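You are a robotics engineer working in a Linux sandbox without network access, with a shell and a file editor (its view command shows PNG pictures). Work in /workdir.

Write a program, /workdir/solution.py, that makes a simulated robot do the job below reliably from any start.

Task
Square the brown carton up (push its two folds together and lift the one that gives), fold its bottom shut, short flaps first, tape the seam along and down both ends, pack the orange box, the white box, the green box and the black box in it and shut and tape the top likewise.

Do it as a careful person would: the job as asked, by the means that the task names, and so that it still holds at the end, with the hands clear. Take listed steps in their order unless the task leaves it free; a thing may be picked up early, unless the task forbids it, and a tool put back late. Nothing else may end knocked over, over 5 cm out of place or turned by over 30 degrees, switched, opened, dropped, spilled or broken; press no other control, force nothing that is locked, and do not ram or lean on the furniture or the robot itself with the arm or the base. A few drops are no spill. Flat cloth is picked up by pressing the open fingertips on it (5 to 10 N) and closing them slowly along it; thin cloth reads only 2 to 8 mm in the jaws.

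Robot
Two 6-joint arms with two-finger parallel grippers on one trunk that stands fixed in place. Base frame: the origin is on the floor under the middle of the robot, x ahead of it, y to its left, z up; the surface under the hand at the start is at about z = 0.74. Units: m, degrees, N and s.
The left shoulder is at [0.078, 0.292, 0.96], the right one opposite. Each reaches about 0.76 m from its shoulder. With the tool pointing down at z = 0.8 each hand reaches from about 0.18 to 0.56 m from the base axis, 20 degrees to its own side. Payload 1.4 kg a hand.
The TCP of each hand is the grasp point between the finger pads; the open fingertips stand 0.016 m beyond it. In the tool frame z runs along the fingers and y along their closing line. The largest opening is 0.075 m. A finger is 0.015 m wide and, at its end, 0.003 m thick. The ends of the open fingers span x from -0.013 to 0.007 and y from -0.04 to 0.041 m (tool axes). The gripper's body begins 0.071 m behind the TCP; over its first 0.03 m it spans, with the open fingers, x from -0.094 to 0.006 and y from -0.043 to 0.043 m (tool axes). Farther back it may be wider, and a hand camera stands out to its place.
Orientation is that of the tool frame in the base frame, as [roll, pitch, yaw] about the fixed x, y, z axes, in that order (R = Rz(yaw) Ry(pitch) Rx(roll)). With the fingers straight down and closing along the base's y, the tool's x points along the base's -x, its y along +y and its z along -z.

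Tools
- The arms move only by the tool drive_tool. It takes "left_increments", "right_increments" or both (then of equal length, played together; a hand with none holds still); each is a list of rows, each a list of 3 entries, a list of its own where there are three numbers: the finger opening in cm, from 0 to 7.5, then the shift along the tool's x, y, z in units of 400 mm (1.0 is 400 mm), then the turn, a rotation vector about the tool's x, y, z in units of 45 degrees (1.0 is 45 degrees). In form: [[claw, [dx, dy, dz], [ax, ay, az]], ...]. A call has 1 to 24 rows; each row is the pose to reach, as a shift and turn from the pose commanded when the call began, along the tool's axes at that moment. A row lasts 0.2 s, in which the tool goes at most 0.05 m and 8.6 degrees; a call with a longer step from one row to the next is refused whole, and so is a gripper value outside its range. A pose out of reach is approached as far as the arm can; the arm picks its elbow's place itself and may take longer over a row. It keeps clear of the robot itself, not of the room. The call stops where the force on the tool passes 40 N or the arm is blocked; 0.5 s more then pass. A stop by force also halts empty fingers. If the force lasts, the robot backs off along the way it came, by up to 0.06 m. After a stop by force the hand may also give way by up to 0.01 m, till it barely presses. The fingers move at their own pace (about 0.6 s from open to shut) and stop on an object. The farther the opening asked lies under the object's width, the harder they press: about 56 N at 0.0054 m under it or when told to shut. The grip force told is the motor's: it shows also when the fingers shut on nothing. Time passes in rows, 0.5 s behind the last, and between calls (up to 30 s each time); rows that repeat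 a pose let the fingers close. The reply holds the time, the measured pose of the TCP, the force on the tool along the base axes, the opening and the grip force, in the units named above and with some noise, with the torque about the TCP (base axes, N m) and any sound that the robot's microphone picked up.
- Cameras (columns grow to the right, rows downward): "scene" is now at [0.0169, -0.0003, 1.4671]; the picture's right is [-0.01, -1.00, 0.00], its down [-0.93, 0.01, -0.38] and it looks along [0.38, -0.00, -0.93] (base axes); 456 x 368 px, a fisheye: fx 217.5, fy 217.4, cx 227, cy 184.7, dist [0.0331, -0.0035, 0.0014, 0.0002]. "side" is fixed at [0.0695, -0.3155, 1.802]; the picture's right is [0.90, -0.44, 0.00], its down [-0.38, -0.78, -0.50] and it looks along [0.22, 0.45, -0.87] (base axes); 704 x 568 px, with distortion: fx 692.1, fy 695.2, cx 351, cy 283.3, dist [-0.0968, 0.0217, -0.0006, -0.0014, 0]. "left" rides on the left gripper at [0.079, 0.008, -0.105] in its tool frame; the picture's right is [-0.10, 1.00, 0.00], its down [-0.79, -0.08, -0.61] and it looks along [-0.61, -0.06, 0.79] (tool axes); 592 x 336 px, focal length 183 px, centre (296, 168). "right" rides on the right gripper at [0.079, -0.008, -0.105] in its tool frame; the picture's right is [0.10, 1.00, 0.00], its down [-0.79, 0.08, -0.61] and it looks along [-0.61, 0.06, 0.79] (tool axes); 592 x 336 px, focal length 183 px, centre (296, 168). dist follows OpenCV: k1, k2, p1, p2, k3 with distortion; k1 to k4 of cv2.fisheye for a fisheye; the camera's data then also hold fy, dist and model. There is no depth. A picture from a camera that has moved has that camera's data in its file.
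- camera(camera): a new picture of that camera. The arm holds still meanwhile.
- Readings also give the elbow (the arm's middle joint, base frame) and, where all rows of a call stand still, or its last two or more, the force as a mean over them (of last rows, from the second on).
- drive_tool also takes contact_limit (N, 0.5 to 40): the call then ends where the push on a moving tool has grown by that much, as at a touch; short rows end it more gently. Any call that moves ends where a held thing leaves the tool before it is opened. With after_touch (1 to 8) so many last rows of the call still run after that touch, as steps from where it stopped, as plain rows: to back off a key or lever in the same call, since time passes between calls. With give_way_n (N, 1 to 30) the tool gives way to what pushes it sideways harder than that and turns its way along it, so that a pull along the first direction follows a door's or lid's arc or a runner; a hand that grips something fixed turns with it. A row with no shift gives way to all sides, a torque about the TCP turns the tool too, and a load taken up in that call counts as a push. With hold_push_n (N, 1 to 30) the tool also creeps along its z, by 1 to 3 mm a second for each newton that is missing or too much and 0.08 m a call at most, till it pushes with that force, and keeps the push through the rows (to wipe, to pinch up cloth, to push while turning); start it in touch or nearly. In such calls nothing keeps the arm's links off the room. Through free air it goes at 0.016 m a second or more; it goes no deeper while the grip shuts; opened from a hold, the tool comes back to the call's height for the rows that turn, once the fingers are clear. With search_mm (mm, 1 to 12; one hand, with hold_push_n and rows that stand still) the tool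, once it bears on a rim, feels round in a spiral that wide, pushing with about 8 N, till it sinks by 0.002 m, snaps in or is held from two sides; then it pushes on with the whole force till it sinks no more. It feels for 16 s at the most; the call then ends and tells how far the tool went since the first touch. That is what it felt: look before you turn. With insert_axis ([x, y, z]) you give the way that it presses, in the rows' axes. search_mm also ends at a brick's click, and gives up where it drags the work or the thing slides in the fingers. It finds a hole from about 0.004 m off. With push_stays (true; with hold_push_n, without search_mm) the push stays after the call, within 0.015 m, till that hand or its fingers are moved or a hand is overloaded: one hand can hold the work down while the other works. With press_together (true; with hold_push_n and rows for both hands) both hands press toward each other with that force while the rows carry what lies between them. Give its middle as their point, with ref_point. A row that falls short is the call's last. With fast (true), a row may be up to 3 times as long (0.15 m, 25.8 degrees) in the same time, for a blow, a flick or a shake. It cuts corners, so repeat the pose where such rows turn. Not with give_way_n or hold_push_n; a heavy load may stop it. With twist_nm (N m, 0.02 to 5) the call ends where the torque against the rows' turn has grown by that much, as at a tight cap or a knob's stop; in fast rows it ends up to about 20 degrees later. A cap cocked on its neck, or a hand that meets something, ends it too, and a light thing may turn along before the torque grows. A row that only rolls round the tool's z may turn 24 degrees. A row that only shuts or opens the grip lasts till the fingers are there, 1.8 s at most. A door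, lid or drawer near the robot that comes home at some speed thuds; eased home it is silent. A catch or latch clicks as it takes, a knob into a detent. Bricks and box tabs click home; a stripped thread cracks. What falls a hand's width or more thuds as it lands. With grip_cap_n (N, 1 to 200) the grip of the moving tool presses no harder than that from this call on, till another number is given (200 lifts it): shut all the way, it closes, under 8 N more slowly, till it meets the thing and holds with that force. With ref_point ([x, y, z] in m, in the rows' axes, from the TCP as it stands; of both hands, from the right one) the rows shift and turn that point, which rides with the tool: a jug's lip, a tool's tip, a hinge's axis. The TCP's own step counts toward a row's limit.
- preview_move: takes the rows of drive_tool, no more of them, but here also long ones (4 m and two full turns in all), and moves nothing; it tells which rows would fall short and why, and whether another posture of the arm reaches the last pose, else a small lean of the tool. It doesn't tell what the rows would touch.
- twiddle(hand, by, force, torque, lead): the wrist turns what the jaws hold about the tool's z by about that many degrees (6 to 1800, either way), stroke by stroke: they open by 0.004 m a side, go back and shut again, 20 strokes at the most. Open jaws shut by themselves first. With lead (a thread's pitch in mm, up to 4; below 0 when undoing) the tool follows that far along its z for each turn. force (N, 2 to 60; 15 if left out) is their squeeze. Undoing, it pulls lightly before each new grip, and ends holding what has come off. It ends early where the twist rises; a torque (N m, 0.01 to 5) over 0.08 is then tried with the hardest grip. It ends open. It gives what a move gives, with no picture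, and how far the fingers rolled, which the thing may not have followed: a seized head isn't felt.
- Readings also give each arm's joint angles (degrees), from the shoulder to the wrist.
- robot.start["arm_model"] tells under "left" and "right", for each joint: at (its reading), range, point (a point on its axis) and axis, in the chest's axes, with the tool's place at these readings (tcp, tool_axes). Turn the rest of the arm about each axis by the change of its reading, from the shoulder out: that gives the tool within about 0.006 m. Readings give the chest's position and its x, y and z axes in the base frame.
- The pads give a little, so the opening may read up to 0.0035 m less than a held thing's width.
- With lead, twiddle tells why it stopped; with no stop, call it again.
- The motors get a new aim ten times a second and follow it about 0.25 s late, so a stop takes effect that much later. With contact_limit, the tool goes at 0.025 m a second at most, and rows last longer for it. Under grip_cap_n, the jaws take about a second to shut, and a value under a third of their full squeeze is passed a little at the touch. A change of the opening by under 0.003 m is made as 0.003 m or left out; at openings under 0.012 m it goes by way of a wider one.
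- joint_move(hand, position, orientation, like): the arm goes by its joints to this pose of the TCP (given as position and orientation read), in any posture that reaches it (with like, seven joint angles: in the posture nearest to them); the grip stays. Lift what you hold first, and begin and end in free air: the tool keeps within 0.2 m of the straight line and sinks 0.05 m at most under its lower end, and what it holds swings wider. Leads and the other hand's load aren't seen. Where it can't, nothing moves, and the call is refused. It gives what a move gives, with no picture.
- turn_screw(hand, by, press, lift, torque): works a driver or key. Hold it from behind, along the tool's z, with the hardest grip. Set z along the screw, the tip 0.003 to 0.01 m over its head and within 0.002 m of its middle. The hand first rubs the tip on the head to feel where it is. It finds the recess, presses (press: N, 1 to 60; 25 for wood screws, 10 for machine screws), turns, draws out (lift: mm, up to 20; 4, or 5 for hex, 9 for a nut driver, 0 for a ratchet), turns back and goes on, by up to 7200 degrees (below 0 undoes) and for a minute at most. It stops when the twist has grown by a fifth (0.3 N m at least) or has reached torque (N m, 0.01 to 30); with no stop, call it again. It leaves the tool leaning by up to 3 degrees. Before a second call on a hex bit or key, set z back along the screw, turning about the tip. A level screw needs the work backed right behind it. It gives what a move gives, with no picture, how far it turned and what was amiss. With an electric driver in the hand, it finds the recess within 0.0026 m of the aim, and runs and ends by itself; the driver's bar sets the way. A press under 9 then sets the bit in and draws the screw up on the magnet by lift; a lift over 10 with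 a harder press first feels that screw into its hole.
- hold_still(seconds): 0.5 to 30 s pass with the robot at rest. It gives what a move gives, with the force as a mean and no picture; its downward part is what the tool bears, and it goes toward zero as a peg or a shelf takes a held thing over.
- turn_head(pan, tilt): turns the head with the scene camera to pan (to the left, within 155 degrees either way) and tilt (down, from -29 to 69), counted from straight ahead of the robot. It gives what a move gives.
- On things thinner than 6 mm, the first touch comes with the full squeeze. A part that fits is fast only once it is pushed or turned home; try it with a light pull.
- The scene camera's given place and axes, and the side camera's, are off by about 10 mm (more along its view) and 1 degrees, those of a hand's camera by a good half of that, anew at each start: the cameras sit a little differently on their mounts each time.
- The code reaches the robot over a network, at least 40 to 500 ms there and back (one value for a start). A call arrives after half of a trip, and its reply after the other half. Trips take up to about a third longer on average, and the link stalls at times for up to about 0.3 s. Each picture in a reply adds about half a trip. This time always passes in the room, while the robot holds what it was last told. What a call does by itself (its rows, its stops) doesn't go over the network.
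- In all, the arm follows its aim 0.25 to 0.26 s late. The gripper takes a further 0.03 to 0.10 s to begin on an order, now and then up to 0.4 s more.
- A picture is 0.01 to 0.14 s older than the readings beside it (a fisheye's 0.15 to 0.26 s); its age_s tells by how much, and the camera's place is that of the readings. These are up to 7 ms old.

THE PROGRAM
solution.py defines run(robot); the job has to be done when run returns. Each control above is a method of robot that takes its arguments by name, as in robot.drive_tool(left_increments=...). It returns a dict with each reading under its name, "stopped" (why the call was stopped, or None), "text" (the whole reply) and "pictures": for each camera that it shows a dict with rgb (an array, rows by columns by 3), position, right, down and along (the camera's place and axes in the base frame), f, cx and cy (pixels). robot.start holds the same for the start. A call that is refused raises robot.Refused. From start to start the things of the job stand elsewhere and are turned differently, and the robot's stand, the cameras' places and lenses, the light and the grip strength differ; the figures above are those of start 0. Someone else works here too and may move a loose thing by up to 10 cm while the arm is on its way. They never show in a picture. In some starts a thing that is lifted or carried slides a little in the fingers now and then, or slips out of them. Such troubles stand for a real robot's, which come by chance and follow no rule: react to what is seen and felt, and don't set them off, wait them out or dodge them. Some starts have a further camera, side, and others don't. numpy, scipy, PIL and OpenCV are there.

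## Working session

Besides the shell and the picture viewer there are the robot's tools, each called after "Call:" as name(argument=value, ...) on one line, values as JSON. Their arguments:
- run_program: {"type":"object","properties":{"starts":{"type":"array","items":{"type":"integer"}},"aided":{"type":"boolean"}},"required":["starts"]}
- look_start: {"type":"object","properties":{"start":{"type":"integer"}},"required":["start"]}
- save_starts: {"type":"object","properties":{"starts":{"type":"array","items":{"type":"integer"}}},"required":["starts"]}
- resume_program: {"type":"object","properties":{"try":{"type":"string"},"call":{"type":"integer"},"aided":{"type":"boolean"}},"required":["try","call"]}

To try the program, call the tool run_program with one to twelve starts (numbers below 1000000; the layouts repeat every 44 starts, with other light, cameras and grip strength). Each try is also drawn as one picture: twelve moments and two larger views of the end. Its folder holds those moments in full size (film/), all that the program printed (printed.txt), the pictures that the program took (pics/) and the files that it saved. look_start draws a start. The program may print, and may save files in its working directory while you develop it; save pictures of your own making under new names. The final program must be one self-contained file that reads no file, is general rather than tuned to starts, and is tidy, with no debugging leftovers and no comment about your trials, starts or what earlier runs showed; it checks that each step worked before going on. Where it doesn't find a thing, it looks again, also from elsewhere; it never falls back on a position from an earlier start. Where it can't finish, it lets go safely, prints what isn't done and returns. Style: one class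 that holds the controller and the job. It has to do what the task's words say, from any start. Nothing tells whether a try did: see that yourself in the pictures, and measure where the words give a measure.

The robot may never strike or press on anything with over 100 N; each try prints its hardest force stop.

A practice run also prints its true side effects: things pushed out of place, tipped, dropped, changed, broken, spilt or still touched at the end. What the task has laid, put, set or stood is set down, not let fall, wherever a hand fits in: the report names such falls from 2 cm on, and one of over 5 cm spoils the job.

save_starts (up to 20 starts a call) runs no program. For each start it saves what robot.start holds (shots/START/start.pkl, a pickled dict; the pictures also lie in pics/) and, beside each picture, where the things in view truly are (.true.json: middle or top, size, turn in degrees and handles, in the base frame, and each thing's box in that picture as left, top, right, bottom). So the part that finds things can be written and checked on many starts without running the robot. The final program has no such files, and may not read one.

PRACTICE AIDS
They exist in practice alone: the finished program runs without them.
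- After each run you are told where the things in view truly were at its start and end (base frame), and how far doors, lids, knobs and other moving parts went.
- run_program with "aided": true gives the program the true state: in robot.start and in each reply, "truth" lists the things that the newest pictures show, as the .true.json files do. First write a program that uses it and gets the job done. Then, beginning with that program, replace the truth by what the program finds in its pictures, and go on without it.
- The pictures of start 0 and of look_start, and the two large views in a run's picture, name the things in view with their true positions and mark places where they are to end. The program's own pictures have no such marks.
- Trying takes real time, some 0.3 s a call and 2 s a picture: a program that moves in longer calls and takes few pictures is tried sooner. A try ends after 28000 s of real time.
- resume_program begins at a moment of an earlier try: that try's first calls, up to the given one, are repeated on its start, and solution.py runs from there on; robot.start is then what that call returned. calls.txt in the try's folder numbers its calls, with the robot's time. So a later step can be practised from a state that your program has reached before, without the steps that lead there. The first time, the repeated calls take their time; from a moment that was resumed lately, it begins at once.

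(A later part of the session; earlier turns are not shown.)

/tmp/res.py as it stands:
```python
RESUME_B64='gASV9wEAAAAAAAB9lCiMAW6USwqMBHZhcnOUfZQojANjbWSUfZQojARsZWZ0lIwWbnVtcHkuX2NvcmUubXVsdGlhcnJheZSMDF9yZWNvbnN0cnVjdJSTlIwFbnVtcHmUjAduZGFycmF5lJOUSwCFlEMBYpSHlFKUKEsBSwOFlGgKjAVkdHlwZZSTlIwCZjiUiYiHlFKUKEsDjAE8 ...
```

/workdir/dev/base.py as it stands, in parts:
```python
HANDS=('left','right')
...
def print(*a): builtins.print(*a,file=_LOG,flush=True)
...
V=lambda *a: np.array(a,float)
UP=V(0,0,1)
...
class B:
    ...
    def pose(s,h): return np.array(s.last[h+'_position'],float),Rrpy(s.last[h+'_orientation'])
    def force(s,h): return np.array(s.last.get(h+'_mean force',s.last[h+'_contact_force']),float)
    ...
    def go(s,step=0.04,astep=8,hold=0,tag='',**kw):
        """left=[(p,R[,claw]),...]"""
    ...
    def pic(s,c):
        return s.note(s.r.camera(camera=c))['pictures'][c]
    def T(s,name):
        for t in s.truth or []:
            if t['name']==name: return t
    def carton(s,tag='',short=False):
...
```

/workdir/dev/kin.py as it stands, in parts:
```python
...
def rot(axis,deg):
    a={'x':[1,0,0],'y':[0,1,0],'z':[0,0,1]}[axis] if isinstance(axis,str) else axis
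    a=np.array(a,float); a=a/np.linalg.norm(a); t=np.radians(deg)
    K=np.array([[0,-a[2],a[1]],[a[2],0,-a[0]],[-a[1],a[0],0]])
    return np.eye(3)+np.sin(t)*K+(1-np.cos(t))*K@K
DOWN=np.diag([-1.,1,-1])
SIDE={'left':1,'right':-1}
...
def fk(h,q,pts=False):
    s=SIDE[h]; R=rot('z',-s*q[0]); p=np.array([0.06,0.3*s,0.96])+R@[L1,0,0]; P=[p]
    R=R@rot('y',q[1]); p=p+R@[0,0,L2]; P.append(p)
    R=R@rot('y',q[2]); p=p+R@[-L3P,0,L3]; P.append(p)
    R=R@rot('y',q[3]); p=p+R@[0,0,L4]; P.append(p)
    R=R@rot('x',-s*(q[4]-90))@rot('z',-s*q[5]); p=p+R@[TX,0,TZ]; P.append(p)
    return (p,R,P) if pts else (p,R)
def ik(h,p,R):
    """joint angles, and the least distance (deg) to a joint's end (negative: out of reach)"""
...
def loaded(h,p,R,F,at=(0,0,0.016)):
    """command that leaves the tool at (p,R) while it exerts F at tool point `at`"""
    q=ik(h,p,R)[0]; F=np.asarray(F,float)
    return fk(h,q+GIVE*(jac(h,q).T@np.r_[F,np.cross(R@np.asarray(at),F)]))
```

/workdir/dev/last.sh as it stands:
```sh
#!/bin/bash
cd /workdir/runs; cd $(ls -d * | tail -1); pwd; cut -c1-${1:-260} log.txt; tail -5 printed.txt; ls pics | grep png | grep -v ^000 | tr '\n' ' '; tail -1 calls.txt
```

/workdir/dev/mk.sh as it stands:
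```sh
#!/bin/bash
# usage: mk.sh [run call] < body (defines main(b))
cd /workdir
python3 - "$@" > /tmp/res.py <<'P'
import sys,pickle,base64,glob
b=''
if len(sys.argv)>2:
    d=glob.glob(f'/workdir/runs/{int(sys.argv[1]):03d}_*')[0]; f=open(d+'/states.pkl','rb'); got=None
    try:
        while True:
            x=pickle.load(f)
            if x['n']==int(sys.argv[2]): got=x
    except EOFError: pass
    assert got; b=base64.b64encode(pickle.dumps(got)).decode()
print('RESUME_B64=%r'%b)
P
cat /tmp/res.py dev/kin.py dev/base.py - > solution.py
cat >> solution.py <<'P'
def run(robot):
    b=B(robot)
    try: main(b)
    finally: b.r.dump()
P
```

Call:
resume_program(try="016_start26", call=10, aided=true)

```text
start 26: the program ran to its end; ended at 43 s after 16 calls; force stops 0; side effects: none; picture: runs/017_start26/film.png
truly, at the start (base frame, m): orange box middle [0.62, -0.148, 0.757], turned 109.0 degrees; brown carton inside top [0.333, 0.078, 0.808], turned -89.0 degrees; white box middle [0.574, 0.067, 0.757], turned -93.0 degrees; green box middle [0.615, 0.157, 0.757], turned -96.0 degrees; black box middle [0.54, 0.18, 0.757], turned -93.0 degrees; brown carton back bottom flap middle [0.295, -0.052, 0.75], turned to 0.0 degrees (shut 90.0, open 0.0); brown carton back wall middle [0.374, -0.051, 0.75], turned to 178.0 degrees (shut 90.0, open 0.0); brown carton front bottom flap middle [0.294, 0.078, 0.742], turned to 0.0 degrees (shut 90.0, open 0.0); brown carton left bottom flap middle [0.298, 0.108, 0.748], turned to 0.0 degrees (shut 90.0, open 0.0); red tape gun middle [0.409, 0.329, 0.769], turned 10.0 degrees; brown carton back top flap middle [0.453, -0.051, 0.75], turned to 0.0 degrees (shut 90.0, open 0.0); brown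 carton left wall middle [0.373, 0.109, 0.748], turned to 2.0 degrees (shut 90.0, open 0.0); brown carton left top flap middle [0.447, 0.109, 0.748], turned to 0.0 degrees (shut 90.0, open 0.0); brown carton front top flap middle [0.452, 0.079, 0.742], turned to 0.0 degrees (shut 90.0, open 0.0); white guide roller middle [0.405, 0.485, 0.762], turned -90.0 degrees; roll hub middle [0.29, 0.505, 0.756], turned -90.0 degrees
truly, at the end (base frame, m): orange box middle [0.62, -0.148, 0.757], turned 109.0 degrees; brown carton inside top [0.309, 0.024, 0.808], turned -82.0 degrees; white box middle [0.574, 0.067, 0.757], turned -93.0 degrees; green box middle [0.615, 0.157, 0.757], turned -96.0 degrees; black box middle [0.54, 0.18, 0.757], turned -93.0 degrees; brown carton left wall middle [0.344, 0.059, 0.748], turned to 2.0 degrees (shut 90.0, open 0.0); brown carton left top flap middle [0.418, 0.07, 0.748], turned to 0.0 degrees (shut 90.0, open 0.0); brown carton front top flap middle [0.426, 0.041, 0.742], turned to 0.1 degrees (shut 90.0, open 0.0); brown carton right wall middle [0.371, -0.129, 0.744], turned to 2.0 degrees (shut 90.0, open 0.0); brown carton back wall middle [0.367, -0.099, 0.75], turned to 178.0 degrees (shut 90.0, open 0.0); brown carton left bottom flap middle [0.27, 0.048, 0.748], turned to 0.0 degrees (shut 90.0, open 0.0); brown carton right bottom flap middle [0.297, -0.14, 0.744], turned to 0.1 degrees (shut 90.0, open 0.0); brown carton front bottom flap middle [0.27, 0.018, 0.742], turned to 0.2 degrees (shut 90.0, open 0.0); brown carton back bottom flap middle [0.289, -0.111, 0.75], turned to 0.0 degrees (shut 90.0, open 0.0); brown carton right top flap middle [0.445, -0.118, 0.744], turned to 0.0 degrees (shut 90.0, open 0.0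); brown carton back top flap middle [0.445, -0.088, 0.75], turned to 0.0 degrees (shut 90.0, open 0.0)
truly, parts that move: brown carton back bottom flap turns from 90 (shut) to 0 (open) degrees: 0 at the start, 0 to 0 on the way, 0 at the end; brown carton back wall turns from 90 (shut) to 0 (open) degrees: 178 at the start, 178 to 178 on the way, 178 at the end; brown carton front bottom flap turns from 90 (shut) to 0 (open) degrees: 0 at the start, 0 to 0.2 on the way, 0.2 at the end; brown carton left bottom flap turns from 90 (shut) to 0 (open) degrees: 0 at the start, 0 to 0 on the way, 0 at the end; brown carton back top flap turns from 90 (shut) to 0 (open) degrees: 0 at the start, 0 to 0 on the way, 0 at the end; brown carton left wall turns from 90 (shut) to 0 (open) degrees: 2 at the start, 2 to 2 on the way, 2 at the end; brown carton left top flap turns from 90 (shut) to 0 (open) degrees: 0 at the start, 0 to 0 on the way, 0 at the end; brown carton front top flap turns from 90 (shut) to 0 (open) degrees: 0 at the start, 0 to 0.1 on the way, 0.1 at the end
```

```bash
cd /workdir; dev/last.sh 300
```

```text
/workdir/runs/017_start26
#11  l [0.3575 0.1434 0.8146] err [-1.5 -1.7 -0.3] [-0.6  0.7  0. ] F [ 1.5 -1.6 -0.8] w 0.0 41.1  
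#11  r [ 0.3503 -0.2093  0.8152] err [-2.5  1.6  0.3] [0.6 0.9 0.5] F [ 1.4 -0.2  0.8] w 0.0 39.6  
#12  l [0.3575 0.1437 0.7745] err [-1.5 -1.4  2.6] [-0.3  0.6  0. ] F [0.1 0.4 1. ] w 0.0 40.3  
#12  r [ 0.3505 -0.2098  0.7735] err [-2.3  1.1  1.6] [0.2 0.7 0.4] F [0.4 0.6 1.4] w 0.0 39.0  
#13  l [0.3573 0.1428 0.7563] err [-1.7 -2.3 16.4] [-0.4  0.6 -0. ] F [ 1.5 -1.   3.7] w 0.0 41.1 stopped in row 6 (left hand): the force on the tool changed by as much 
#14  r [ 0.3493 -0.2094  0.7593] err [-3.5  1.5 19.4] [0.1 0.9 0.5] F [1.7 0.7 2.4] w 0.0 39.4 stopped in row 6 (right hand): the force on the tool changed by as muc 
{'left': np.float64(0.7443004268552861), 'right': np.float64(0.7472693014142029)}
#15  l [0.3583 0.1431 0.7576] err [-0.7 -2.  -1.6] [-0.3  0.3  0. ] F [ 0.3 -1.1 -1.3] w 0.0 41.3  
#15  r [ 0.3516 -0.2103  0.7607] err [-1.2  0.6 -1.5] [0.3 0.3 0.2] F [ 1.5 -0.4 -0.6] w 0.0 39.3  
#16  l [0.3622 0.1222 0.762 ] err [-6.2 25.  -2.9] [ 6.4  0.9 -0.6] F [-1.8  8.6  3.7] w 0.0 41.2  
#16  r [ 0.3579 -0.1898  0.7634] err [ -3.8 -23.2  -3.1] [-6.2  0.4  0.3] F [-2.4 -9.5  6.1] w 0.0 38.9  
  TRUE  left wall=2[0.364, 0.062, 0.748] back wall=178[0.361, -0.098, 0.75]
#17  l [0.3185 0.0902 0.764 ] err [-16.   28.4  -8. ] [ 7.6  3.2 -1.8] F [0.  6.5 0.2] w 0.0 40.7  
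#17  r [ 0.4225 -0.2024  0.7673] err [ 14.4 -21.8   0.2] [-6.3 -3.9 -1.1] F [ 0.6 -7.   0.1] w 0.0 39.3  
  TRUE  back B=0; back T=0; back wall=178[0.393, -0.116, 0.753]; front B=0; front T=0; inside[0.314, -0.005, 0.81] yaw -71.0 tilt None; left B=0; left T=0; left wall=2[0.342, 0.036, 0.749]
#19  l [0.3678 0.0622 0.7708] err [ 2.7 -0.6  1.1] [ 0.  -0.6  0.7] F [-2.1  1.   0.9] w 0.0 41.0  
#19  r [ 0.3581 -0.2018  0.7668] err [-1.5 -1.3 -2.7] [0.3 0.3 0.7] F [ 2.3  0.6 -1.1] w 0.0 39.5  
  TRUE  left wall=2[0.344, 0.059, 0.748] back wall=178[0.367, -0.099, 0.75]
#20  l [0.366  0.0832 0.7699] err [2.6 0.7 0.3] [ 0.5 -0.5  0.5] F [-2.1  0.7  0.9] w 0.0 40.8  
#20  r [ 0.3603 -0.2149  0.7714] err [ 3.1 -1.4 -0.2] [-0.4 -0.9 -0.5] F [-2.2  0.2  0.7] w 0.0 40.0  
  TRUE  back B=0; back T=0; back wall=178[0.367, -0.099, 0.75]; front B=0; front T=0; inside[0.309, 0.024, 0.808] yaw -82.0 tilt None; left B=0; left T=0; left wall=2[0.344, 0.059, 0.748]
#22  l [0.3675 0.0654 0.7782] err [ 0.1  2.2 -0.6] [ 1.  -0.2 -0.1] F [-1.6  0.5  1.2] w 0.0 40.5  
#22  r [ 0.3596 -0.1969  0.7803] err [ 3.  -2.7 -1.7] [-0.5 -1.1  0.2] F [-0.3 -0.   0.7] w 0.0 39.2  
  TRUE 0 left wall=2[0.344, 0.059, 0.748] back wall=178[0.367, -0.099, 0.75]
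#23  l [0.3676 0.0653 0.7782] err [ 0.2  2.1 -0.6] [ 0.9 -0.2 -0.1] F [-1.7  0.8  1.2] w 0.0 40.7  
#23  r [ 0.3582 -0.1961  0.7934] err [ 2.  -2.6 -4.4] [-0.5 -0.7  0. ] F [-0.2 -0.1 -1.2] w 0.0 39.4  
  TRUE 0 left wall=2[0.344, 0.059, 0.748] back wall=178[0.367, -0.099, 0.75]
#24  l [0.3677 0.0652 0.7782] err [ 0.3  2.  -0.6] [ 0.9 -0.2 -0.1] F [-1.7  1.1  1.3] w 0.0 40.7  
#24  r [ 0.3579 -0.1957  0.8096] err [ 2.1 -2.8 -4.1] [-0.6 -0.8  0.1] F [ 0.8 -0.4 -1.6] w 0.0 39.4  
  TRUE 0 left wall=2[0.344, 0.059, 0.748] back wall=178[0.367, -0.099, 0.75]
#25  l [0.3695 0.0526 0.7869] err [ 0.1  2.4 -1. ] [ 0.7 -0.4 -0.1] F [-0.6  0.5  0.5] w 0.0 41.2  
#25  r [ 0.3572 -0.1836  0.8192] err [ 2.1 -3.4 -3.6] [-0.5 -0.9  0.2] F [ 0.1 -0.7 -0.5] w 0.0 39.0  
  TRUE 0 left wall=2[0.344, 0.059, 0.748] back wall=178[0.367, -0.099, 0.75]
#26  l [0.3701 0.0402 0.7958] err [-0.6  2.2 -1.9] [ 0.9 -0.2  0. ] F [-0.2  0.4  0.4] w 0.0 41.1  
#26  r [ 0.3559 -0.1708  0.8286] err [ 1.5 -2.4 -4. ] [-0.5 -0.8  0.2] F [ 0.2 -0.4 -0.5] w 0.0 39.2  
  TRUE 0 left wall=2[0.344, 0.059, 0.748] back wall=178[0.367, -0.099, 0.75]
013_side.png 024_side.png 028_side.png 26 43.0 s drive_tool
```

```bash
cd /workdir
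cat >> dev/base.py <<'E'
TIP=V(-0.002,0,0.016)
tip=lambda p,R:(np.array(p,float)-R@TIP,R)
def tipof(b,h):
    p,R=b.pose(h); return p+R@TIP
ori=lambda s,lean=0,tilt=0,yaw=0,roll=0:rot('z',yaw)@rot('y',-tilt)@rot('x',-s*lean)@rot('z',s*roll)@DOWN
def fixz(b,z,tol=0.001,n=2):
    for i in range(n):
        e={h:z[h]-tipof(b,h)[2] for h in z}
        if max(abs(v) for v in e.values())<tol: break
        b.go(**{h:(b.cmd[h][0]+UP*e[h],b.cmd[h][1]) for h in z},hold=1,tag='fix')
def swing(b,step=6,**aims):
    ways={}
    qs={h:(ik(h,*b.cmd[h])[0],ik(h,*a[:2])[0]) for h,a in aims.items()}
    n=int(max(np.abs(q1-q0).max() for q0,q1 in qs.values())/step)+1
    for h,(q0,q1) in qs.items():
        ways[h]=[fk(h,q0+(q1-q0)*k/n)+tuple(aims[h][2:]) for k in range(1,n+1)]
    return b.go(**ways,step=0.048,astep=8.4,tag='swing')
E
dev/mk.sh 16 10 <<'E'
def main(b):
    def pts(c,yaw,half,z,F=0,lean=15,tilt=0):
        G=rot('z',yaw)
        return {h:loaded(h,*tip(V(*c,z[h] if isinstance(z,dict) else z)+G@[0,s*half,0],ori(s,lean,tilt,yaw)),G@[0,-s*F,0])+(0,) for h,s in SIDE.items()}
    c=(0.362,-0.033); yaw=-1
    b.go(**pts(c,yaw,0.175,0.80)); b.go(**pts(c,yaw,0.175,0.752),hold=1)
    b.go(**pts(c,yaw,0.175,0.732),step=0.004,hold=2)
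    z={h:tipof(b,h)[2]+0.002 for h in HANDS}
    print(z)
    b.go(**pts(c,yaw,0.175,z),hold=1); fixz(b,z)
    b.go(**pts(c,yaw,0.160,z,2),step=0.004,hold=1);fixz(b,z)
    b.go(**pts(c,yaw,0.160,z,7),step=0.004,hold=1);fixz(b,z); b.carton(short=True)
    b.go(**pts((0.37,-0.05),20,0.160,z,7),step=0.012,astep=4,hold=1); b.pic('side'); b.carton(short=True)
    b.go(**pts((0.36,-0.065),0,0.160,z,7),step=0.012,astep=4,hold=1); b.carton(short=True)
    b.go(**pts((0.36,-0.065),0,0.160,z,7,25,0),step=0.012,astep=4,hold=2); b.pic('side'); b.carton()
    b.z=z
    x=0.36; yl=0.095; yr=-0.225
    RL=ori(1,25,0,0); RR=ori(-1,25,0,0)
    def arc(a,F,lift=0):
        t=np.radians(a)
        b.go(left=loaded('left',*tip([x,yl-F*0.00025,z['left']-0.001],RL),[0,-F,-1]),right=loaded('right',*tip([x,yr+F*0.00025+0.13*(1-np.cos(t)),z['right']+lift+0.13*np.sin(t)-0.004*(a>0)],RR),[0,F,F*(lift+0.13*np.sin(t))/(0.19+0.13*np.cos(t))]),step=0.008,astep=3,hold=2)
        b.carton(a,short=True)
    arc(0,15); arc(0,15,0.015); arc(0,15,0.03); arc(0,20,0.03); arc(0,25,0.03);
E
```

```text
(no output)
```

Call:
resume_program(try="016_start26", call=10, aided=true)

```text
start 26: the program ran to its end; ended at 45 s after 19 calls; force stops 0; side effects: ct carton is still touched; ct carton right is still touched; picture: runs/018_start26/film.png
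truly, at the start (base frame, m): orange box middle [0.62, -0.148, 0.757], turned 109.0 degrees; brown carton inside top [0.333, 0.078, 0.808], turned -89.0 degrees; white box middle [0.574, 0.067, 0.757], turned -93.0 degrees; green box middle [0.615, 0.157, 0.757], turned -96.0 degrees; black box middle [0.54, 0.18, 0.757], turned -93.0 degrees; brown carton back bottom flap middle [0.295, -0.052, 0.75], turned to 0.0 degrees (shut 90.0, open 0.0); brown carton back wall middle [0.374, -0.051, 0.75], turned to 178.0 degrees (shut 90.0, open 0.0); brown carton front bottom flap middle [0.294, 0.078, 0.742], turned to 0.0 degrees (shut 90.0, open 0.0); brown carton left bottom flap middle [0.298, 0.108, 0.748], turned to 0.0 degrees (shut 90.0, open 0.0); red tape gun middle [0.409, 0.329, 0.769], turned 10.0 degrees; brown carton back top flap middle [0.453, -0.051, 0.75], turned to 0.0 degrees (shut 90.0, open 0.0); brown carton left wall middle [0.373, 0.109, 0.748], turned to 2.0 degrees (shut 90.0, open 0.0); brown carton left top flap middle [0.447, 0.109, 0.748], turned to 0.0 degrees (shut 90.0, open 0.0); brown carton front top flap middle [0.452, 0.079, 0.742], turned to 0.0 degrees (shut 90.0, open 0.0); white guide roller middle [0.405, 0.485, 0.762], turned -90.0 degrees; roll hub middle [0.29, 0.505, 0.756], turned -90.0 degrees
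truly, at the end (base frame, m): brown carton middle [0.363, 0.001, 0.752], turned -90.0 degrees; orange box middle [0.62, -0.148, 0.757], turned 109.0 degrees; brown carton inside top [0.325, 0.008, 0.819], turned -90.0 degrees; white box middle [0.574, 0.067, 0.757], turned -93.0 degrees; green box middle [0.615, 0.157, 0.757], turned -96.0 degrees; black box middle [0.54, 0.18, 0.757], turned -93.0 degrees; brown carton left wall middle [0.364, 0.032, 0.755], turned to 2.0 degrees (shut 90.0, open 0.0); brown carton right wall middle [0.363, -0.158, 0.771], turned to 2.0 degrees (shut 90.0, open 0.0); brown carton left bottom flap middle [0.289, 0.032, 0.756], turned to 0.0 degrees (shut 90.0, open 0.0); brown carton back wall middle [0.363, -0.127, 0.774], turned to 178.0 degrees (shut 90.0, open 0.0); brown carton right bottom flap middle [0.288, -0.157, 0.772], turned to 0.0 degrees (shut 90.0, open 0.0); brown carton left top flap middle [0.439, 0.031, 0.754], turned to 0.0 degrees (shut 90.0, open 0.0); brown carton front bottom flap middle [0.285, 0.002, 0.753], turned to 0.1 degrees (shut 90.0, open 0.0); brown carton back bottom flap middle [0.284, -0.127, 0.775], turned to 0.0 degrees (shut 90.0, open 0.0); brown carton back top flap middle [0.442, -0.128, 0.773], turned to 0.0 degrees (shut 90.0, open 0.0); brown carton front top flap middle [0.442, 0.001, 0.751], turned to 0.4 degrees (shut 90.0, open 0.0)
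truly, parts that move: brown carton back bottom flap turns from 90 (shut) to 0 (open) degrees: 0 at the start, 0 to 0 on the way, 0 at the end; brown carton back wall turns from 90 (shut) to 0 (open) degrees: 178 at the start, 177.9 to 178 on the way, 178 at the end; brown carton front bottom flap turns from 90 (shut) to 0 (open) degrees: 0 at the start, 0 to 0.1 on the way, 0.1 at the end; brown carton left bottom flap turns from 90 (shut) to 0 (open) degrees: 0 at the start, 0 to 0 on the way, 0 at the end; brown carton back top flap turns from 90 (shut) to 0 (open) degrees: 0 at the start, 0 to 0 on the way, 0 at the end; brown carton left wall turns from 90 (shut) to 0 (open) degrees: 2 at the start, 2 to 2.1 on the way, 2 at the end; brown carton left top flap turns from 90 (shut) to 0 (open) degrees: 0 at the start, 0 to 0 on the way, 0 at the end; brown carton front top flap turns from 90 (shut) to 0 (open) degrees: 0 at the start, 0 to 0.4 on the way, 0.4 at the end
```

```bash
cd /workdir; dev/last.sh 200
```

```text
/workdir/runs/018_start26
#11  l [0.3639 0.1415 0.8142] err [ 0.8 -4.6 -1.3] [-1.  -0.1  1.1] F [ 2.  -0.8 -0.8] w 0.0 41.1  
#11  r [ 0.3581 -0.2074  0.8163] err [1.2 4.7 0.8] [ 1.1 -0.1 -0.2] F [0.9 0.1 0.3] w 0.0 39.6  
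#12  l [0.3611 0.1446 0.7702] err [-2.  -1.5  2.7] [-0.4  0.4  0.5] F [-0.4  0.6  0.9] w 0.0 40.3  
#12  r [ 0.3549 -0.2095  0.77  ] err [-2.   2.6  2.5] [ 0.4  0.5 -0.1] F [0.5 1.2 1.1] w 0.0 39.0  
#13  l [0.3614 0.1434 0.753 ] err [-1.7 -2.7  5.5] [-0.6  0.6  0.4] F [0.4 1.5 9.6] w 0.0 40.2  
#13  r [ 0.3539 -0.2088  0.7535] err [-3.   3.3  6. ] [ 0.8  0.9 -0.1] F [-0.6 -2.2 13.1] w 0.0 39.4  
{'left': np.float64(0.7395693003360394), 'right': np.float64(0.7400749967720431)}
#14  l [0.362  0.1438 0.7548] err [-1.1 -2.3 -0.2] [-0.5  0.3  0.5] F [ 3.8 -0.4 -1.3] w 0.0 40.4  
#14  r [ 0.3547 -0.2092  0.7554] err [-2.2  2.9 -0.1] [ 0.8  0.8 -0.2] F [ 1.1  0.1 -0.7] w 0.0 39.5  
#15  l [0.3637 0.1291 0.757 ] err [-0.7  4.3  0.3] [ 0.8 -0.  -0.5] F [-2.6  3.1  1.7] w 0.0 41.5  
#15  r [ 0.3558 -0.1955  0.7562] err [-2.4 -4.3 -0.9] [-1.   0.3  0.5] F [ 1.3 -1.8  0.9] w 0.0 39.2  
#16 fix l [0.3634 0.1288 0.7559] err [-1.   4.   1.2] [ 0.8  0.1 -0.5] F [-1.9  3.4  5.1] w 0.0 40.6  
#16 fix r [ 0.3558 -0.1954  0.756 ] err [-2.4 -4.2 -0.4] [-1.   0.3  0.5] F [ 0.3 -2.7  1.1] w 0.0 39.2  
#17  l [0.3638 0.1273 0.7567] err [-4.2 18.  -5.2] [ 5.1  0.4 -0.7] F [-0.5  7.5  1.5] w 0.0 40.4  
#17  r [ 0.3567 -0.1943  0.7557] err [ -4.  -17.5  -6.1] [-5.2  0.1  0.9] F [-1.  -5.7  1.2] w 0.0 39.4  
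#18 fix l [0.3637 0.1273 0.7564] err [-4.3 18.  -3.7] [ 5.2  0.5 -0.7] F [-2.3  8.6  3.4] w 0.0 41.1  
#18 fix r [ 0.3572 -0.1943  0.7556] err [ -3.5 -17.5  -6. ] [-5.2  0.2  0.9] F [-3.1 -7.2  0. ] w 0.0 39.0  
#19 fix l [0.3637 0.1276 0.7561] err [-4.3 18.3 -2.5] [ 5.2  0.5 -0.7] F [-1.1  8.3  5.6] w 0.0 40.7  
#19 fix r [ 0.3574 -0.1946  0.7557] err [ -3.3 -17.8  -5.7] [-5.2  0.1  0.9] F [ 0.  -6.3  0.8] w 0.0 39.4  
  TRUE  right wall=2[0.361, -0.129, 0.744] left wall=2[0.364, 0.062, 0.748] back wall=178[0.362, -0.098, 0.75]
#20  l [0.327  0.1002 0.7568] err [-5.  20.7 -8.6] [ 5.9  0.5 -0.5] F [ 2.9 10.8  5. ] w 0.0 40.3  
#20  r [ 0.426  -0.2029  0.757 ] err [ 12.7 -17.7  -4.7] [-4.8 -4.   0.7] F [-0.1 -7.5 -0.1] w 0.0 39.7  
  TRUE  right wall=2[0.41, -0.141, 0.745] left wall=2[0.352, 0.04, 0.748] back wall=178[0.4, -0.112, 0.751]
#22  l [0.3637 0.0974 0.7556] err [-1.2 21.2 -6.9] [ 6.5 -0.4  0.5] F [-2.6  8.2 -0.4] w 0.0 41.2  
#22  r [ 0.3762 -0.2237  0.7559] err [ 17.  -14.6  -5.7] [-4.3 -4.8  1.2] F [ 6.5 -7.9  5.1] w 0.0 39.0  
  TRUE  left wall=2[0.37, 0.033, 0.748] right wall=2[0.379, -0.157, 0.745] back wall=178[0.378, -0.127, 0.751]
#23  l [0.3607 0.0982 0.7546] err [-2.2 15.2 -8.9] [5.4 0.4 0.7] F [ 1.8  4.8 -0.7] w 0.0 40.5  
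#23  r [ 0.3588 -0.2288  0.7554] err [  1.4 -14.8  -7.7] [-5.1 -1.   0.4] F [-1.  -5.1  0.7] w 0.0 39.4  
  TRUE  [0.364, 0.001, 0.743] yaw -90.0 tilt 0; back B=0; back T=0; back wall=178[0.364, -0.129, 0.752]; front B=0; inside[0.325, 0.001, 0.81] yaw -90.0 tilt None; left B=0; left T=0; left wall=2[0.36
#25  l [0.3603 0.0954 0.755 ] err [ -7.3  35.4 -19.2] [11.3  0.7  0.7] F [-0.9 17.4 -0.1] w 0.0 40.8  
#25  r [ 0.3588 -0.226   0.7555] err [  2.  -34.7 -19.3] [-11.3  -2.2   2.1] F [  0.8 -16.7  -0.4] w 0.0 38.9  
  TRUE 0 right wall=2[0.364, -0.16, 0.746] left wall=2[0.364, 0.031, 0.749] back wall=178[0.364, -0.129, 0.752]
#26  l [0.3605 0.0956 0.7543] err [ -7.1  35.6 -19.9] [11.4  0.8  0.7] F [-2.5 16.4  0.9] w 0.0 40.2  
#26  r [ 0.3592 -0.2255  0.7692] err [  2.7 -34.9 -21.4] [-11.6  -2.1   2.3] F [  0.1 -16.4  -1. ] w 0.0 39.3  
  TRUE 0 left wall=2[0.364, 0.031, 0.751] right wall=2[0.364, -0.159, 0.756] back wall=178[0.364, -0.129, 0.761]
#27  l [0.3605 0.0956 0.7544] err [ -7.1  35.6 -19.8] [11.4  0.7  0.7] F [-1.4 15.8  1.4] w 0.0 40.5  
#27  r [ 0.3581 -0.2246  0.7846] err [  2.  -34.6 -21.9] [-11.6  -2.2   2.1] F [  0.4 -14.5  -0.1] w 0.0 39.0  
  TRUE 0 left wall=2[0.364, 0.032, 0.755] right wall=2[0.363, -0.158, 0.769] back wall=178[0.363, -0.128, 0.772]
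#28  l [0.3603 0.0943 0.7549] err [ -9.4  47.3 -28.4] [15.4  1.   1.2] F [ 1.4 21.2  1.7] w 0.0 40.6  
#28  r [ 0.358  -0.2227  0.7874] err [  2.5 -45.3 -28.1] [-15.6  -2.7   2.7] F [ -0.8 -21.3   0.9] w 0.0 39.1  
  TRUE 0 left wall=2[0.364, 0.032, 0.755] right wall=2[0.363, -0.158, 0.771] back wall=178[0.363, -0.127, 0.774]
#29  l [0.3608 0.0925 0.7556] err [-10.3  57.8 -37.6] [19.2  1.   1.9] F [-2.9 29.2 -0.1] w 0.0 40.7  
#29  r [ 0.3579 -0.2217  0.7877] err [  3.1 -56.2 -37.6] [-19.7  -3.6   3.1] F [  0.5 -27.1   1.5] w 0.0 38.5  
  TRUE 0 left wall=2[0.364, 0.032, 0.755] right wall=2[0.363, -0.158, 0.771] back wall=178[0.363, -0.127, 0.774]
014_side.png 027_side.png 031_side.png 29 44.9 s drive_tool
```

```bash
cd /workdir; dev/mk.sh 18 23 <<'E'
def main(b):
    x=0.36; yl=0.095; yr=-0.225
    RL=ori(1,25,0,0); RR=ori(-1,25,0,0)
    z={'left':0.742,'right':0.7465}
    def arc(a,F,lift=0,gap=0):
        t=np.radians(a)
        b.go(left=loaded('left',*tip([x,yl+gap-F*0.00025,z['left']],RL),[0,-F,0]),right=loaded('right',*tip([x,yr-gap+F*0.00025+0.13*(1-np.cos(t)),z['right']+lift+0.13*np.sin(t)],RR),[0,F,F*(lift+0.13*np.sin(t))/(0.19+0.13*np.cos(t))]),step=0.008,astep=3,hold=2)
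        print('   tips',tipof(b,'left'),tipof(b,'right')); b.carton(a,short=True)
    arc(0,0,gap=0.012); fixz(b,z); 
    arc(0,1,gap=0.002); arc(0,8); arc(0,8,0.03)
    for F in (12,16,20,25,30):
        arc(0,F,0.03)
        if b.T('brown carton left wall')['now']>5: break
    b.verbose=False
    for k in range(12):
        b.go(left=tip([x,yl+0.03,0.747-k*0.0015],RL),hold=2); print(k,tipof(b,'left')[2].round(4),b.force('left'))
E
```

```text
(no output)
```

Call:
resume_program(try="018_start26", call=23, aided=true)

```text
start 26: the program ran to its end; ended at 69 s after 21 calls; force stops 0; side effects: none; picture: runs/019_start26/film.png
truly, at the start (base frame, m): orange box middle [0.62, -0.148, 0.757], turned 109.0 degrees; brown carton inside top [0.333, 0.078, 0.808], turned -89.0 degrees; white box middle [0.574, 0.067, 0.757], turned -93.0 degrees; green box middle [0.615, 0.157, 0.757], turned -96.0 degrees; black box middle [0.54, 0.18, 0.757], turned -93.0 degrees; brown carton back bottom flap middle [0.295, -0.052, 0.75], turned to 0.0 degrees (shut 90.0, open 0.0); brown carton back wall middle [0.374, -0.051, 0.75], turned to 178.0 degrees (shut 90.0, open 0.0); brown carton front bottom flap middle [0.294, 0.078, 0.742], turned to 0.0 degrees (shut 90.0, open 0.0); brown carton left bottom flap middle [0.298, 0.108, 0.748], turned to 0.0 degrees (shut 90.0, open 0.0); red tape gun middle [0.409, 0.329, 0.769], turned 10.0 degrees; brown carton back top flap middle [0.453, -0.051, 0.75], turned to 0.0 degrees (shut 90.0, open 0.0); brown carton left wall middle [0.373, 0.109, 0.748], turned to 2.0 degrees (shut 90.0, open 0.0); brown carton left top flap middle [0.447, 0.109, 0.748], turned to 0.0 degrees (shut 90.0, open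 0.0); brown carton front top flap middle [0.452, 0.079, 0.742], turned to 0.0 degrees (shut 90.0, open 0.0); white guide roller middle [0.405, 0.485, 0.762], turned -90.0 degrees; roll hub middle [0.29, 0.505, 0.756], turned -90.0 degrees
truly, at the end (base frame, m): brown carton middle [0.364, 0.001, 0.742], turned -89.0 degrees; orange box middle [0.62, -0.148, 0.757], turned 109.0 degrees; brown carton inside top [0.324, 0.0, 0.808], turned -89.0 degrees; white box middle [0.574, 0.067, 0.757], turned -93.0 degrees; green box middle [0.615, 0.157, 0.757], turned -96.0 degrees; black box middle [0.54, 0.18, 0.757], turned -93.0 degrees; brown carton back wall middle [0.366, -0.129, 0.75], turned to 178.0 degrees (shut 90.0, open 0.0); brown carton right wall middle [0.367, -0.16, 0.744], turned to 2.0 degrees (shut 90.0, open 0.0); brown carton left wall middle [0.364, 0.031, 0.748], turned to 2.0 degrees (shut 90.0, open 0.0); brown carton right bottom flap middle [0.292, -0.16, 0.744], turned to -0.1 degrees (shut 90.0, open 0.0); brown carton back bottom flap middle [0.287, -0.13, 0.75], turned to 0.1 degrees (shut 90.0, open 0.0); brown carton left bottom flap middle [0.289, 0.03, 0.748], turned to 0.0 degrees (shut 90.0, open 0.0); brown carton right top flap middle [0.442, -0.158, 0.744], turned to -0.0 degrees (shut 90.0, open 0.0); brown carton back top flap middle [0.445, -0.128, 0.75], turned to 0.1 degrees (shut 90.0, open 0.0); brown carton left top flap middle [0.439, 0.032, 0.748], turned to 0.0 degrees (shut 90.0, open 0.0); brown carton front bottom flap middle [0.285, -0.001, 0.742], turned to 0.1 degrees (shut 90.0, open 0.0)
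truly, parts that move: brown carton back bottom flap turns from 90 (shut) to 0 (open) degrees: 0 at the start, 0 to 0.1 on the way, 0.1 at the end; brown carton back wall turns from 90 (shut) to 0 (open) degrees: 178 at the start, 177.9 to 178 on the way, 178 at the end; brown carton front bottom flap turns from 90 (shut) to 0 (open) degrees: 0 at the start, 0 to 0.1 on the way, 0.1 at the end; brown carton left bottom flap turns from 90 (shut) to 0 (open) degrees: 0 at the start, 0 to 0 on the way, 0 at the end; brown carton back top flap turns from 90 (shut) to 0 (open) degrees: 0 at the start, 0 to 0.1 on the way, 0.1 at the end; brown carton left wall turns from 90 (shut) to 0 (open) degrees: 2 at the start, 2 to 2.1 on the way, 2 at the end; brown carton left top flap turns from 90 (shut) to 0 (open) degrees: 0 at the start, 0 to 0 on the way, 0 at the end; brown carton front top flap turns from 90 (shut) to 0 (open) degrees: 0 at the start, 0 to 0.2 on the way, 0.1 at the end
```

```bash
cd /workdir; dev/last.sh 130
```

```text
/workdir/runs/019_start26
#24  l [0.3578 0.1111 0.7562] err [-0.2 -2.7 -0.3] [-0.7  0.3  0.2] F [ 0.8 -0.6 -1.1] w 0.0 40.4  
#24  r [ 0.3582 -0.242   0.7601] err [ 0.2  1.8 -0.9] [ 0.7  0.1 -0.5] F [ 1.2  0.1 -1.1] w 0.0 39.3  
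   tips [0.3597 0.1042 0.7418] [ 0.3602 -0.2351  0.7457]
  TRUE 0 left wall=2[0.363, 0.031, 0.748] right wall=2[0.363, -0.159, 0.744] back wall=178[0.363, -0.129, 0.75]
#25  l [0.356  0.1018 0.7575] err [-2.7  1.  -0.2] [-0.1  0.4 -0.2] F [0.1 0.5 0.1] w 0.0 40.8  
#25  r [ 0.3555 -0.2315  0.7613] err [-2.4 -0.6 -0.8] [-0.1  0.4  0.3] F [ 2.1 -0.7 -1.4] w 0.0 39.5  
   tips [0.3579 0.0948 0.7431] [ 0.3573 -0.2246  0.7469]
  TRUE 0 left wall=2[0.363, 0.031, 0.748] right wall=2[0.363, -0.159, 0.744] back wall=178[0.363, -0.129, 0.75]
#26  l [0.3587 0.0967 0.7597] err [-4.9 18.4 -7.7] [ 5.4  0.4 -0.4] F [0.3 9.3 2.8] w 0.0 40.7  
#26  r [ 0.3563 -0.2279  0.762 ] err [ -1.1 -18.3  -8.8] [-5.6 -0.6  1.3] F [  1.7 -10.2   0.2] w 0.0 39.1  
   tips [0.3607 0.0896 0.7454] [ 0.3582 -0.2209  0.7476]
  TRUE 0 left wall=2[0.363, 0.032, 0.748] right wall=2[0.364, -0.159, 0.744] back wall=178[0.363, -0.128, 0.75]
#27  l [0.3587 0.0967 0.7597] err [-4.9 18.4 -7.7] [ 5.3  0.5 -0.2] F [1.5 8.6 3.2] w 0.0 40.9  
#27  r [ 0.3593 -0.2264  0.7907] err [  2.3 -17.6 -11. ] [-5.6 -1.5  1.2] F [ 0.4 -6.9 -0.9] w 0.0 39.3  
   tips [0.3607 0.0896 0.7454] [ 0.3614 -0.2193  0.7764]
  TRUE 0 left wall=2[0.363, 0.032, 0.754] right wall=2[0.367, -0.158, 0.767] back wall=178[0.366, -0.127, 0.77]
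#28  l [0.3655 0.0689 0.7727] err [-0.3  1.7 -1.1] [ 0.9 -0.3 -0.1] F [ 0.1 -0.2  0.2] w 0.0 40.9  
#28  r [ 0.3576 -0.2     0.8057] err [ 1.1 -2.1 -2.2] [-0.5 -0.4  0.3] F [-0.8 -0.3 -0.6] w 0.0 39.8  
   tips [0.3677 0.0599 0.7595] [ 0.3595 -0.1909  0.7925]
  TRUE 0 left wall=2[0.364, 0.031, 0.748] right wall=2[0.367, -0.16, 0.744] back wall=178[0.366, -0.129, 0.75]
#29  l [0.3669 0.0583 0.7787] err [-0.9  1.9 -2. ] [ 0.9 -0.2  0.1] F [0.7 0.2 0.1] w 0.0 40.3  
#29  r [ 0.3557 -0.1897  0.8119] err [-0.3 -2.3 -2.8] [-0.7 -0.2  0.5] F [-0.  -0.4 -0.9] w 0.0 39.1  
   tips [0.3691 0.0485 0.7661] [ 0.3575 -0.1798  0.7993]
  TRUE 0 left wall=2[0.364, 0.031, 0.748] right wall=2[0.367, -0.16, 0.744] back wall=178[0.366, -0.129, 0.75]
#30  l [0.3685 0.0482 0.7867] err [-0.8  2.1 -1.4] [ 1.   0.1 -0. ] F [-1.4  1.   0.3] w 0.0 41.0  
#30  r [ 0.3545 -0.1796  0.8189] err [-0.9 -2.2 -3. ] [-0.6 -0.2  0.4] F [ 1.  -0.4 -1.3] w 0.0 39.8  
   tips [0.3706 0.0377 0.7746] [ 0.3562 -0.169   0.8069]
  TRUE 0 left wall=2[0.364, 0.031, 0.748] right wall=2[0.367, -0.16, 0.744] back wall=178[0.366, -0.129, 0.75]
#31  l [0.3707 0.0361 0.7962] err [ 0.1  2.2 -1.8] [ 0.9 -0.   0.1] F [-1.5  1.   1.3] w 0.0 40.8  
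#31  r [ 0.3546 -0.1677  0.8293] err [-0.2 -2.2 -2.5] [-0.6 -0.2  0.3] F [-0.3 -0.4 -0.6] w 0.0 39.8  
   tips [0.3727 0.0247 0.7849] [ 0.3562 -0.1562  0.8181]
  TRUE 0 left wall=2[0.364, 0.031, 0.748] right wall=2[0.367, -0.16, 0.744] back wall=178[0.366, -0.129, 0.75]
#32  l [0.372  0.0238 0.8069] err [ 0.7  1.3 -1.6] [ 0.9 -0.2  0.2] F [-0.3  0.2  0.7] w 0.0 40.7  
#32  r [ 0.353  -0.1568  0.8393] err [-1.1 -2.3 -3. ] [-0.9  0.2  0.2] F [ 0.6 -0.5 -0.7] w 0.0 39.7  
   tips [0.3739 0.0116 0.7965] [ 0.3545 -0.1446  0.8289]
  TRUE 0 left wall=2[0.364, 0.031, 0.748] back wall=178[0.366, -0.129, 0.75] right wall=2[0.367, -0.16, 0.744]
0 0.7479 [ 1.78 -0.27 -1.6 ]
1 0.7474 [-0.68  0.18  0.38]
2 0.7454 [-1.97  0.18  1.06]
3 0.7439 [-1.66  0.48  1.19]
4 0.7426 [-1.15  0.19  1.22]
5 0.7416 [-1.17  0.61  1.14]
6 0.7392 [-1.62  0.4   1.15]
7 0.738 [-1.38  0.48  1.07]
8 0.7376 [-2.23  1.07  5.11]
9 0.7374 [-1.42  3.41  9.51]
10 0.7372 [-0.2   3.99 12.02]
11 0.7369 [ 0.    5.98 15.09]
44 69.0 s drive_toolls: cannot access 'pics': No such file or directory
```

```bash
cd /workdir; dev/mk.sh 18 23 <<'E'
def main(b):
    x=0.36; yl=0.095; yr=-0.225
    RL=ori(1,25,0,0); RR=ori(-1,25,0,0)
    z={'left':0.7385,'right':0.7435}
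    b.verbose=False
    def arc(a,F,lift=0,gap=0):
        t=np.radians(a)
        b.go(left=loaded('left',*tip([x,yl+gap-F*0.0001,z['left']],RL),[0,-F,-0.15*F]),right=loaded('right',*tip([x,yr-gap+F*0.0001+0.13*(1-np.cos(t)),z['right']+lift+0.13*np.sin(t)],RR),[0,F,F*(lift+0.13*np.sin(t))/(0.19+0.13*np.cos(t))]),step=0.008,astep=3,hold=2)
        print(b.r.n,F,'   tips',tipof(b,'left'),tipof(b,'right'),b.force('left'),b.force('right')); b.carton(a,short=True)
    arc(0,0,gap=0.012); fixz(b,z); 
    arc(0,1,gap=0.002); arc(0,8); arc(0,8,0.03)
    for F in (12,16,20,25,30):
        arc(0,F,0.03)
        if b.T('brown carton left wall')['now']>5: break
E
```

```text
(no output)
```

Call:
resume_program(try="018_start26", call=23, aided=true)

```text
start 26: the program ran to its end; ended at 50 s after 8 calls; force stops 0; side effects: ct carton is still touched; ct carton right is still touched; ct carton left is still touched; picture: runs/020_start26/film.png
truly, at the start (base frame, m): orange box middle [0.62, -0.148, 0.757], turned 109.0 degrees; brown carton inside top [0.333, 0.078, 0.808], turned -89.0 degrees; white box middle [0.574, 0.067, 0.757], turned -93.0 degrees; green box middle [0.615, 0.157, 0.757], turned -96.0 degrees; black box middle [0.54, 0.18, 0.757], turned -93.0 degrees; brown carton back bottom flap middle [0.295, -0.052, 0.75], turned to 0.0 degrees (shut 90.0, open 0.0); brown carton back wall middle [0.374, -0.051, 0.75], turned to 178.0 degrees (shut 90.0, open 0.0); brown carton front bottom flap middle [0.294, 0.078, 0.742], turned to 0.0 degrees (shut 90.0, open 0.0); brown carton left bottom flap middle [0.298, 0.108, 0.748], turned to 0.0 degrees (shut 90.0, open 0.0); red tape gun middle [0.409, 0.329, 0.769], turned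 10.0 degrees; brown carton back top flap middle [0.453, -0.051, 0.75], turned to 0.0 degrees (shut 90.0, open 0.0); brown carton left wall middle [0.373, 0.109, 0.748], turned to 2.0 degrees (shut 90.0, open 0.0); brown carton left top flap middle [0.447, 0.109, 0.748], turned to 0.0 degrees (shut 90.0, open 0.0); brown carton front top flap middle [0.452, 0.079, 0.742], turned to 0.0 degrees (shut 90.0, open 0.0); white guide roller middle [0.405, 0.485, 0.762], turned -90.0 degrees; roll hub middle [0.29, 0.505, 0.756], turned -90.0 degrees
truly, at the end (base frame, m): brown carton middle [0.363, 0.0, 0.742], turned -90.0 degrees; orange box middle [0.62, -0.148, 0.757], turned 109.0 degrees; brown carton inside top [0.324, 0.0, 0.808], turned -90.0 degrees; white box middle [0.574, 0.067, 0.757], turned -93.0 degrees; green box middle [0.615, 0.157, 0.757], turned -96.0 degrees; black box middle [0.54, 0.18, 0.757], turned -93.0 degrees; brown carton left wall middle [0.363, 0.034, 0.766], turned to 18.0 degrees (shut 90.0, open 0.0); brown carton right wall middle [0.365, -0.158, 0.762], turned to 18.0 degrees (shut 90.0, open 0.0); brown carton left bottom flap middle [0.288, 0.033, 0.766], turned to 0.0 degrees (shut 90.0, open 0.0); brown carton right bottom flap middle [0.29, -0.158, 0.762], turned to 0.0 degrees (shut 90.0, open 0.0); brown carton back wall middle [0.364, -0.124, 0.786], turned to 162.0 degrees (shut 90.0, open 0.0); brown carton left top flap middle [0.438, 0.034, 0.766], turned to -0.0 degrees (shut 90.0, open 0.0); brown carton back bottom flap middle [0.285, -0.124, 0.786], turned to -0.0 degrees (shut 90.0, open 0.0); brown carton front bottom flap middle [0.285, -0.001, 0.742], turned to 0.1 degrees (shut 90.0, open 0.0); brown carton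 front top flap middle [0.442, 0.0, 0.742], turned to 0.1 degrees (shut 90.0, open 0.0); brown carton back top flap middle [0.443, -0.123, 0.786], turned to -0.0 degrees (shut 90.0, open 0.0)
truly, parts that move: brown carton back bottom flap turns from 90 (shut) to 0 (open) degrees: 0 at the start, 0 to 0 on the way, -0 at the end; brown carton back wall turns from 90 (shut) to 0 (open) degrees: 178 at the start, 162 to 178 on the way, 162 at the end; brown carton front bottom flap turns from 90 (shut) to 0 (open) degrees: 0 at the start, 0 to 0.1 on the way, 0.1 at the end; brown carton left bottom flap turns from 90 (shut) to 0 (open) degrees: 0 at the start, 0 to 0 on the way, 0 at the end; brown carton back top flap turns from 90 (shut) to 0 (open) degrees: 0 at the start, 0 to 0 on the way, -0 at the end; brown carton left wall turns from 90 (shut) to 0 (open) degrees: 2 at the start, 2 to 18 on the way, 18 at the end; brown carton left top flap turns from 90 (shut) to 0 (open) degrees: 0 at the start, 0 to 0 on the way, -0 at the end; brown carton front top flap turns from 90 (shut) to 0 (open) degrees: 0 at the start, 0 to 0.1 on the way, 0.1 at the end
```

```bash
cd /workdir; dev/last.sh 130; cut -c1-150 runs/012_start26/log.txt | tail -22
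```

```text
/workdir/runs/020_start26
24 0    tips [0.3607 0.1033 0.7387] [ 0.3606 -0.2356  0.7429] [ 0.73 -0.73 -0.68] [ 1.08 -0.06 -0.99]
  TRUE 0 left wall=2[0.362, 0.031, 0.748] right wall=2[0.363, -0.159, 0.744] back wall=178[0.363, -0.129, 0.75]
25 1    tips [0.3605 0.0946 0.7404] [ 0.3571 -0.2261  0.743 ] [-1.32  0.91  1.3 ] [ 1.92 -0.71 -1.4 ]
  TRUE 0 left wall=2[0.362, 0.031, 0.748] right wall=2[0.363, -0.159, 0.744] back wall=178[0.363, -0.129, 0.75]
26 8    tips [0.3617 0.0911 0.7411] [ 0.3573 -0.2216  0.7439] [-1.98  9.13  0.83] [ 0.69 -8.97 -0.84]
  TRUE 0 left wall=2[0.363, 0.031, 0.748] right wall=2[0.363, -0.159, 0.744] back wall=178[0.363, -0.129, 0.75]
27 8    tips [0.3617 0.0909 0.7411] [ 0.3596 -0.2206  0.7733] [-1.5   7.76 -0.31] [ 0.32 -6.96 -1.31]
  TRUE 0 left wall=2[0.363, 0.031, 0.754] right wall=2[0.365, -0.158, 0.767] back wall=178[0.365, -0.128, 0.77]
28 12    tips [0.3616 0.0897 0.7412] [ 0.36   -0.2192  0.775 ] [ 1.18 12.12  3.1 ] [  1.21 -11.97  -0.08]
  TRUE 0 left wall=2[0.363, 0.031, 0.754] right wall=2[0.366, -0.158, 0.768] back wall=178[0.365, -0.128, 0.771]
29 16    tips [0.3616 0.0885 0.7412] [ 0.3595 -0.2187  0.7754] [ 0.97 16.12  5.21] [  1.63 -14.92   0.  ]
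  TRUE 0 left wall=2[0.363, 0.031, 0.754] right wall=2[0.365, -0.159, 0.769] back wall=178[0.365, -0.128, 0.772]
30 20    tips [0.3615 0.0872 0.7416] [ 0.3587 -0.2172  0.7769] [ 0.1  20.72  3.09] [ -0.22 -19.64   0.98]
  TRUE 0 left wall=2[0.363, 0.031, 0.754] right wall=2[0.365, -0.159, 0.77] back wall=178[0.365, -0.128, 0.773]
31 25    tips [0.3622 0.0861 0.742 ] [ 0.3583 -0.2131  0.7795] [-2.22 23.8   3.6 ] [  1.63 -24.39   2.31]
  TRUE 0 left wall=18[0.363, 0.034, 0.765] right wall=18[0.365, -0.158, 0.762] back wall=162[0.364, -0.124, 0.785]
31 49.9 s drive_tool
lean 25 25 0.7381990754074136 0.7398990754074135
#9  l [0.3718 0.176  0.7566] err [ -2.6  25.  -13.8] [ 8.1 -0.4 -1.1] F [ 0.9 11.  -1. ] w 0.0 40.9  
#9  r [ 0.3746 -0.1486  0.76  ] err [ -1.6 -25.9 -13.4] [-8.6 -0.6  0.7] F [ -0.9 -11.2  -0.1] w 0.0 40.7  
  TRUE  left wall=2[0.375, 0.108, 0.748] back wall=178[0.376, -0.052, 0.751]
#10  l [0.3721 0.1733 0.7567] err [ -3.1  47.  -30.2] [15.8 -1.3 -1.3] F [-0.1 22.9 -1.2] w 0.0 40.9  
#10  r [ 0.3767 -0.1454  0.7609] err [ -1.4 -47.7 -29.4] [-16.3  -1.6   0.5] F [ -1.  -23.1   0.3] w 0.0 40.5  
  TRUE  left wall=2[0.375, 0.108, 0.748] back wall=178[0.378, -0.052, 0.751]
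#11  l [0.3747 0.1708 0.7582] err [ -0.4  62.3 -43.9] [21.8 -2.8 -0.9] F [-0.5 33.1  0.5] w 0.0 40.4  
#11  r [ 0.3782 -0.1431  0.7615] err [ -0.2 -63.3 -44.2] [-22.5  -2.6  -0.3] F [  0.9 -33.3   0. ] w 0.0 40.7  
  TRUE  left wall=2[0.378, 0.108, 0.749] back wall=178[0.38, -0.052, 0.751]
#12  l [0.3751 0.1706 0.7571] err [ -1.2  60.1 -41.1] [20.8 -2.2 -0.8] F [-2.6 31.8  0.2] w 0.0 40.1  
#12  r [ 0.3803 -0.1385  0.7938] err [  3.3 -62.  -45.9] [-22.8  -3.7  -0.7] F [  1.3 -30.7   4.1] w 0.0 40.6  
  TRUE  left wall=17[0.379, 0.111, 0.764] back wall=163[0.381, -0.047, 0.783]ls: cannot access 'pics': No such file or directory
```

```bash
cd /workdir
dev/mk.sh 20 31 <<'E'
def main(b):
    x=0.362; yl=0.095; yr=-0.225; zl=0.7385; zr=0.7435
    RR=ori(-1,25)
    b.verbose=False
    def L(F,lean): return loaded('left',*tip([x,yl-F*0.00025,zl],ori(1,lean)),[0,-F,-0.15*F-1])
    def Rt(a,F):
        t=np.radians(a); r=np.interp(a,[30,90,145],[0.13,0.118,0.095])
        if a<90:
            f=V(0,F,F*0.13*np.sin(t)/(0.19+0.13*np.cos(t))); p=V(x,yr+0.13*(1-np.cos(t))+F*0.00025-0.002*a/90,zr-0.003+0.13*np.sin(t)-(0.13-r))
        else:
            f=V(0,F*np.sin(t),F*np.cos(t)); p=V(x,yr+0.128-r*np.cos(t),zr-0.003+r*np.sin(t))
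        return loaded('right',*tip(p,RR),f)
    def show(a): print(b.r.n,a,'   tips',tipof(b,'left'),tipof(b,'right'),b.force('left'),b.force('right')); b.carton(a,short=True)
    for grp in ([(17,12,25),(22,8,25),(35,6,28)],[(45,4,31),(60,3,35),(75,3,38),(90,3,40)],[(100,3,40),(110,3,40)]):
        b.go(left=[L(F,l) for a,F,l in grp],right=[Rt(a,F) for a,F,l in grp],step=0.01,astep=3,hold=1); show(grp[-1][0])
    b.go(left=tip([x,yl+0.09,0.82],ori(1,40)),step=0.03); b.go(left=tip([x,yl+0.14,0.93],ori(1,25))); show(110)
    b.go(right=[Rt(a,3) for a in (120,130,142)],step=0.008,hold=1); show(142)
    b.go(right=[tip([x,yr+0.128-0.097*np.cos(np.radians(a)),0.7405+0.097*np.sin(np.radians(a))],RR) for a in range(135,69,-13)],step=0.01,hold=1); show('rel')
    b.pic('side'); b.carton()
E
```

```text
(no output)
```

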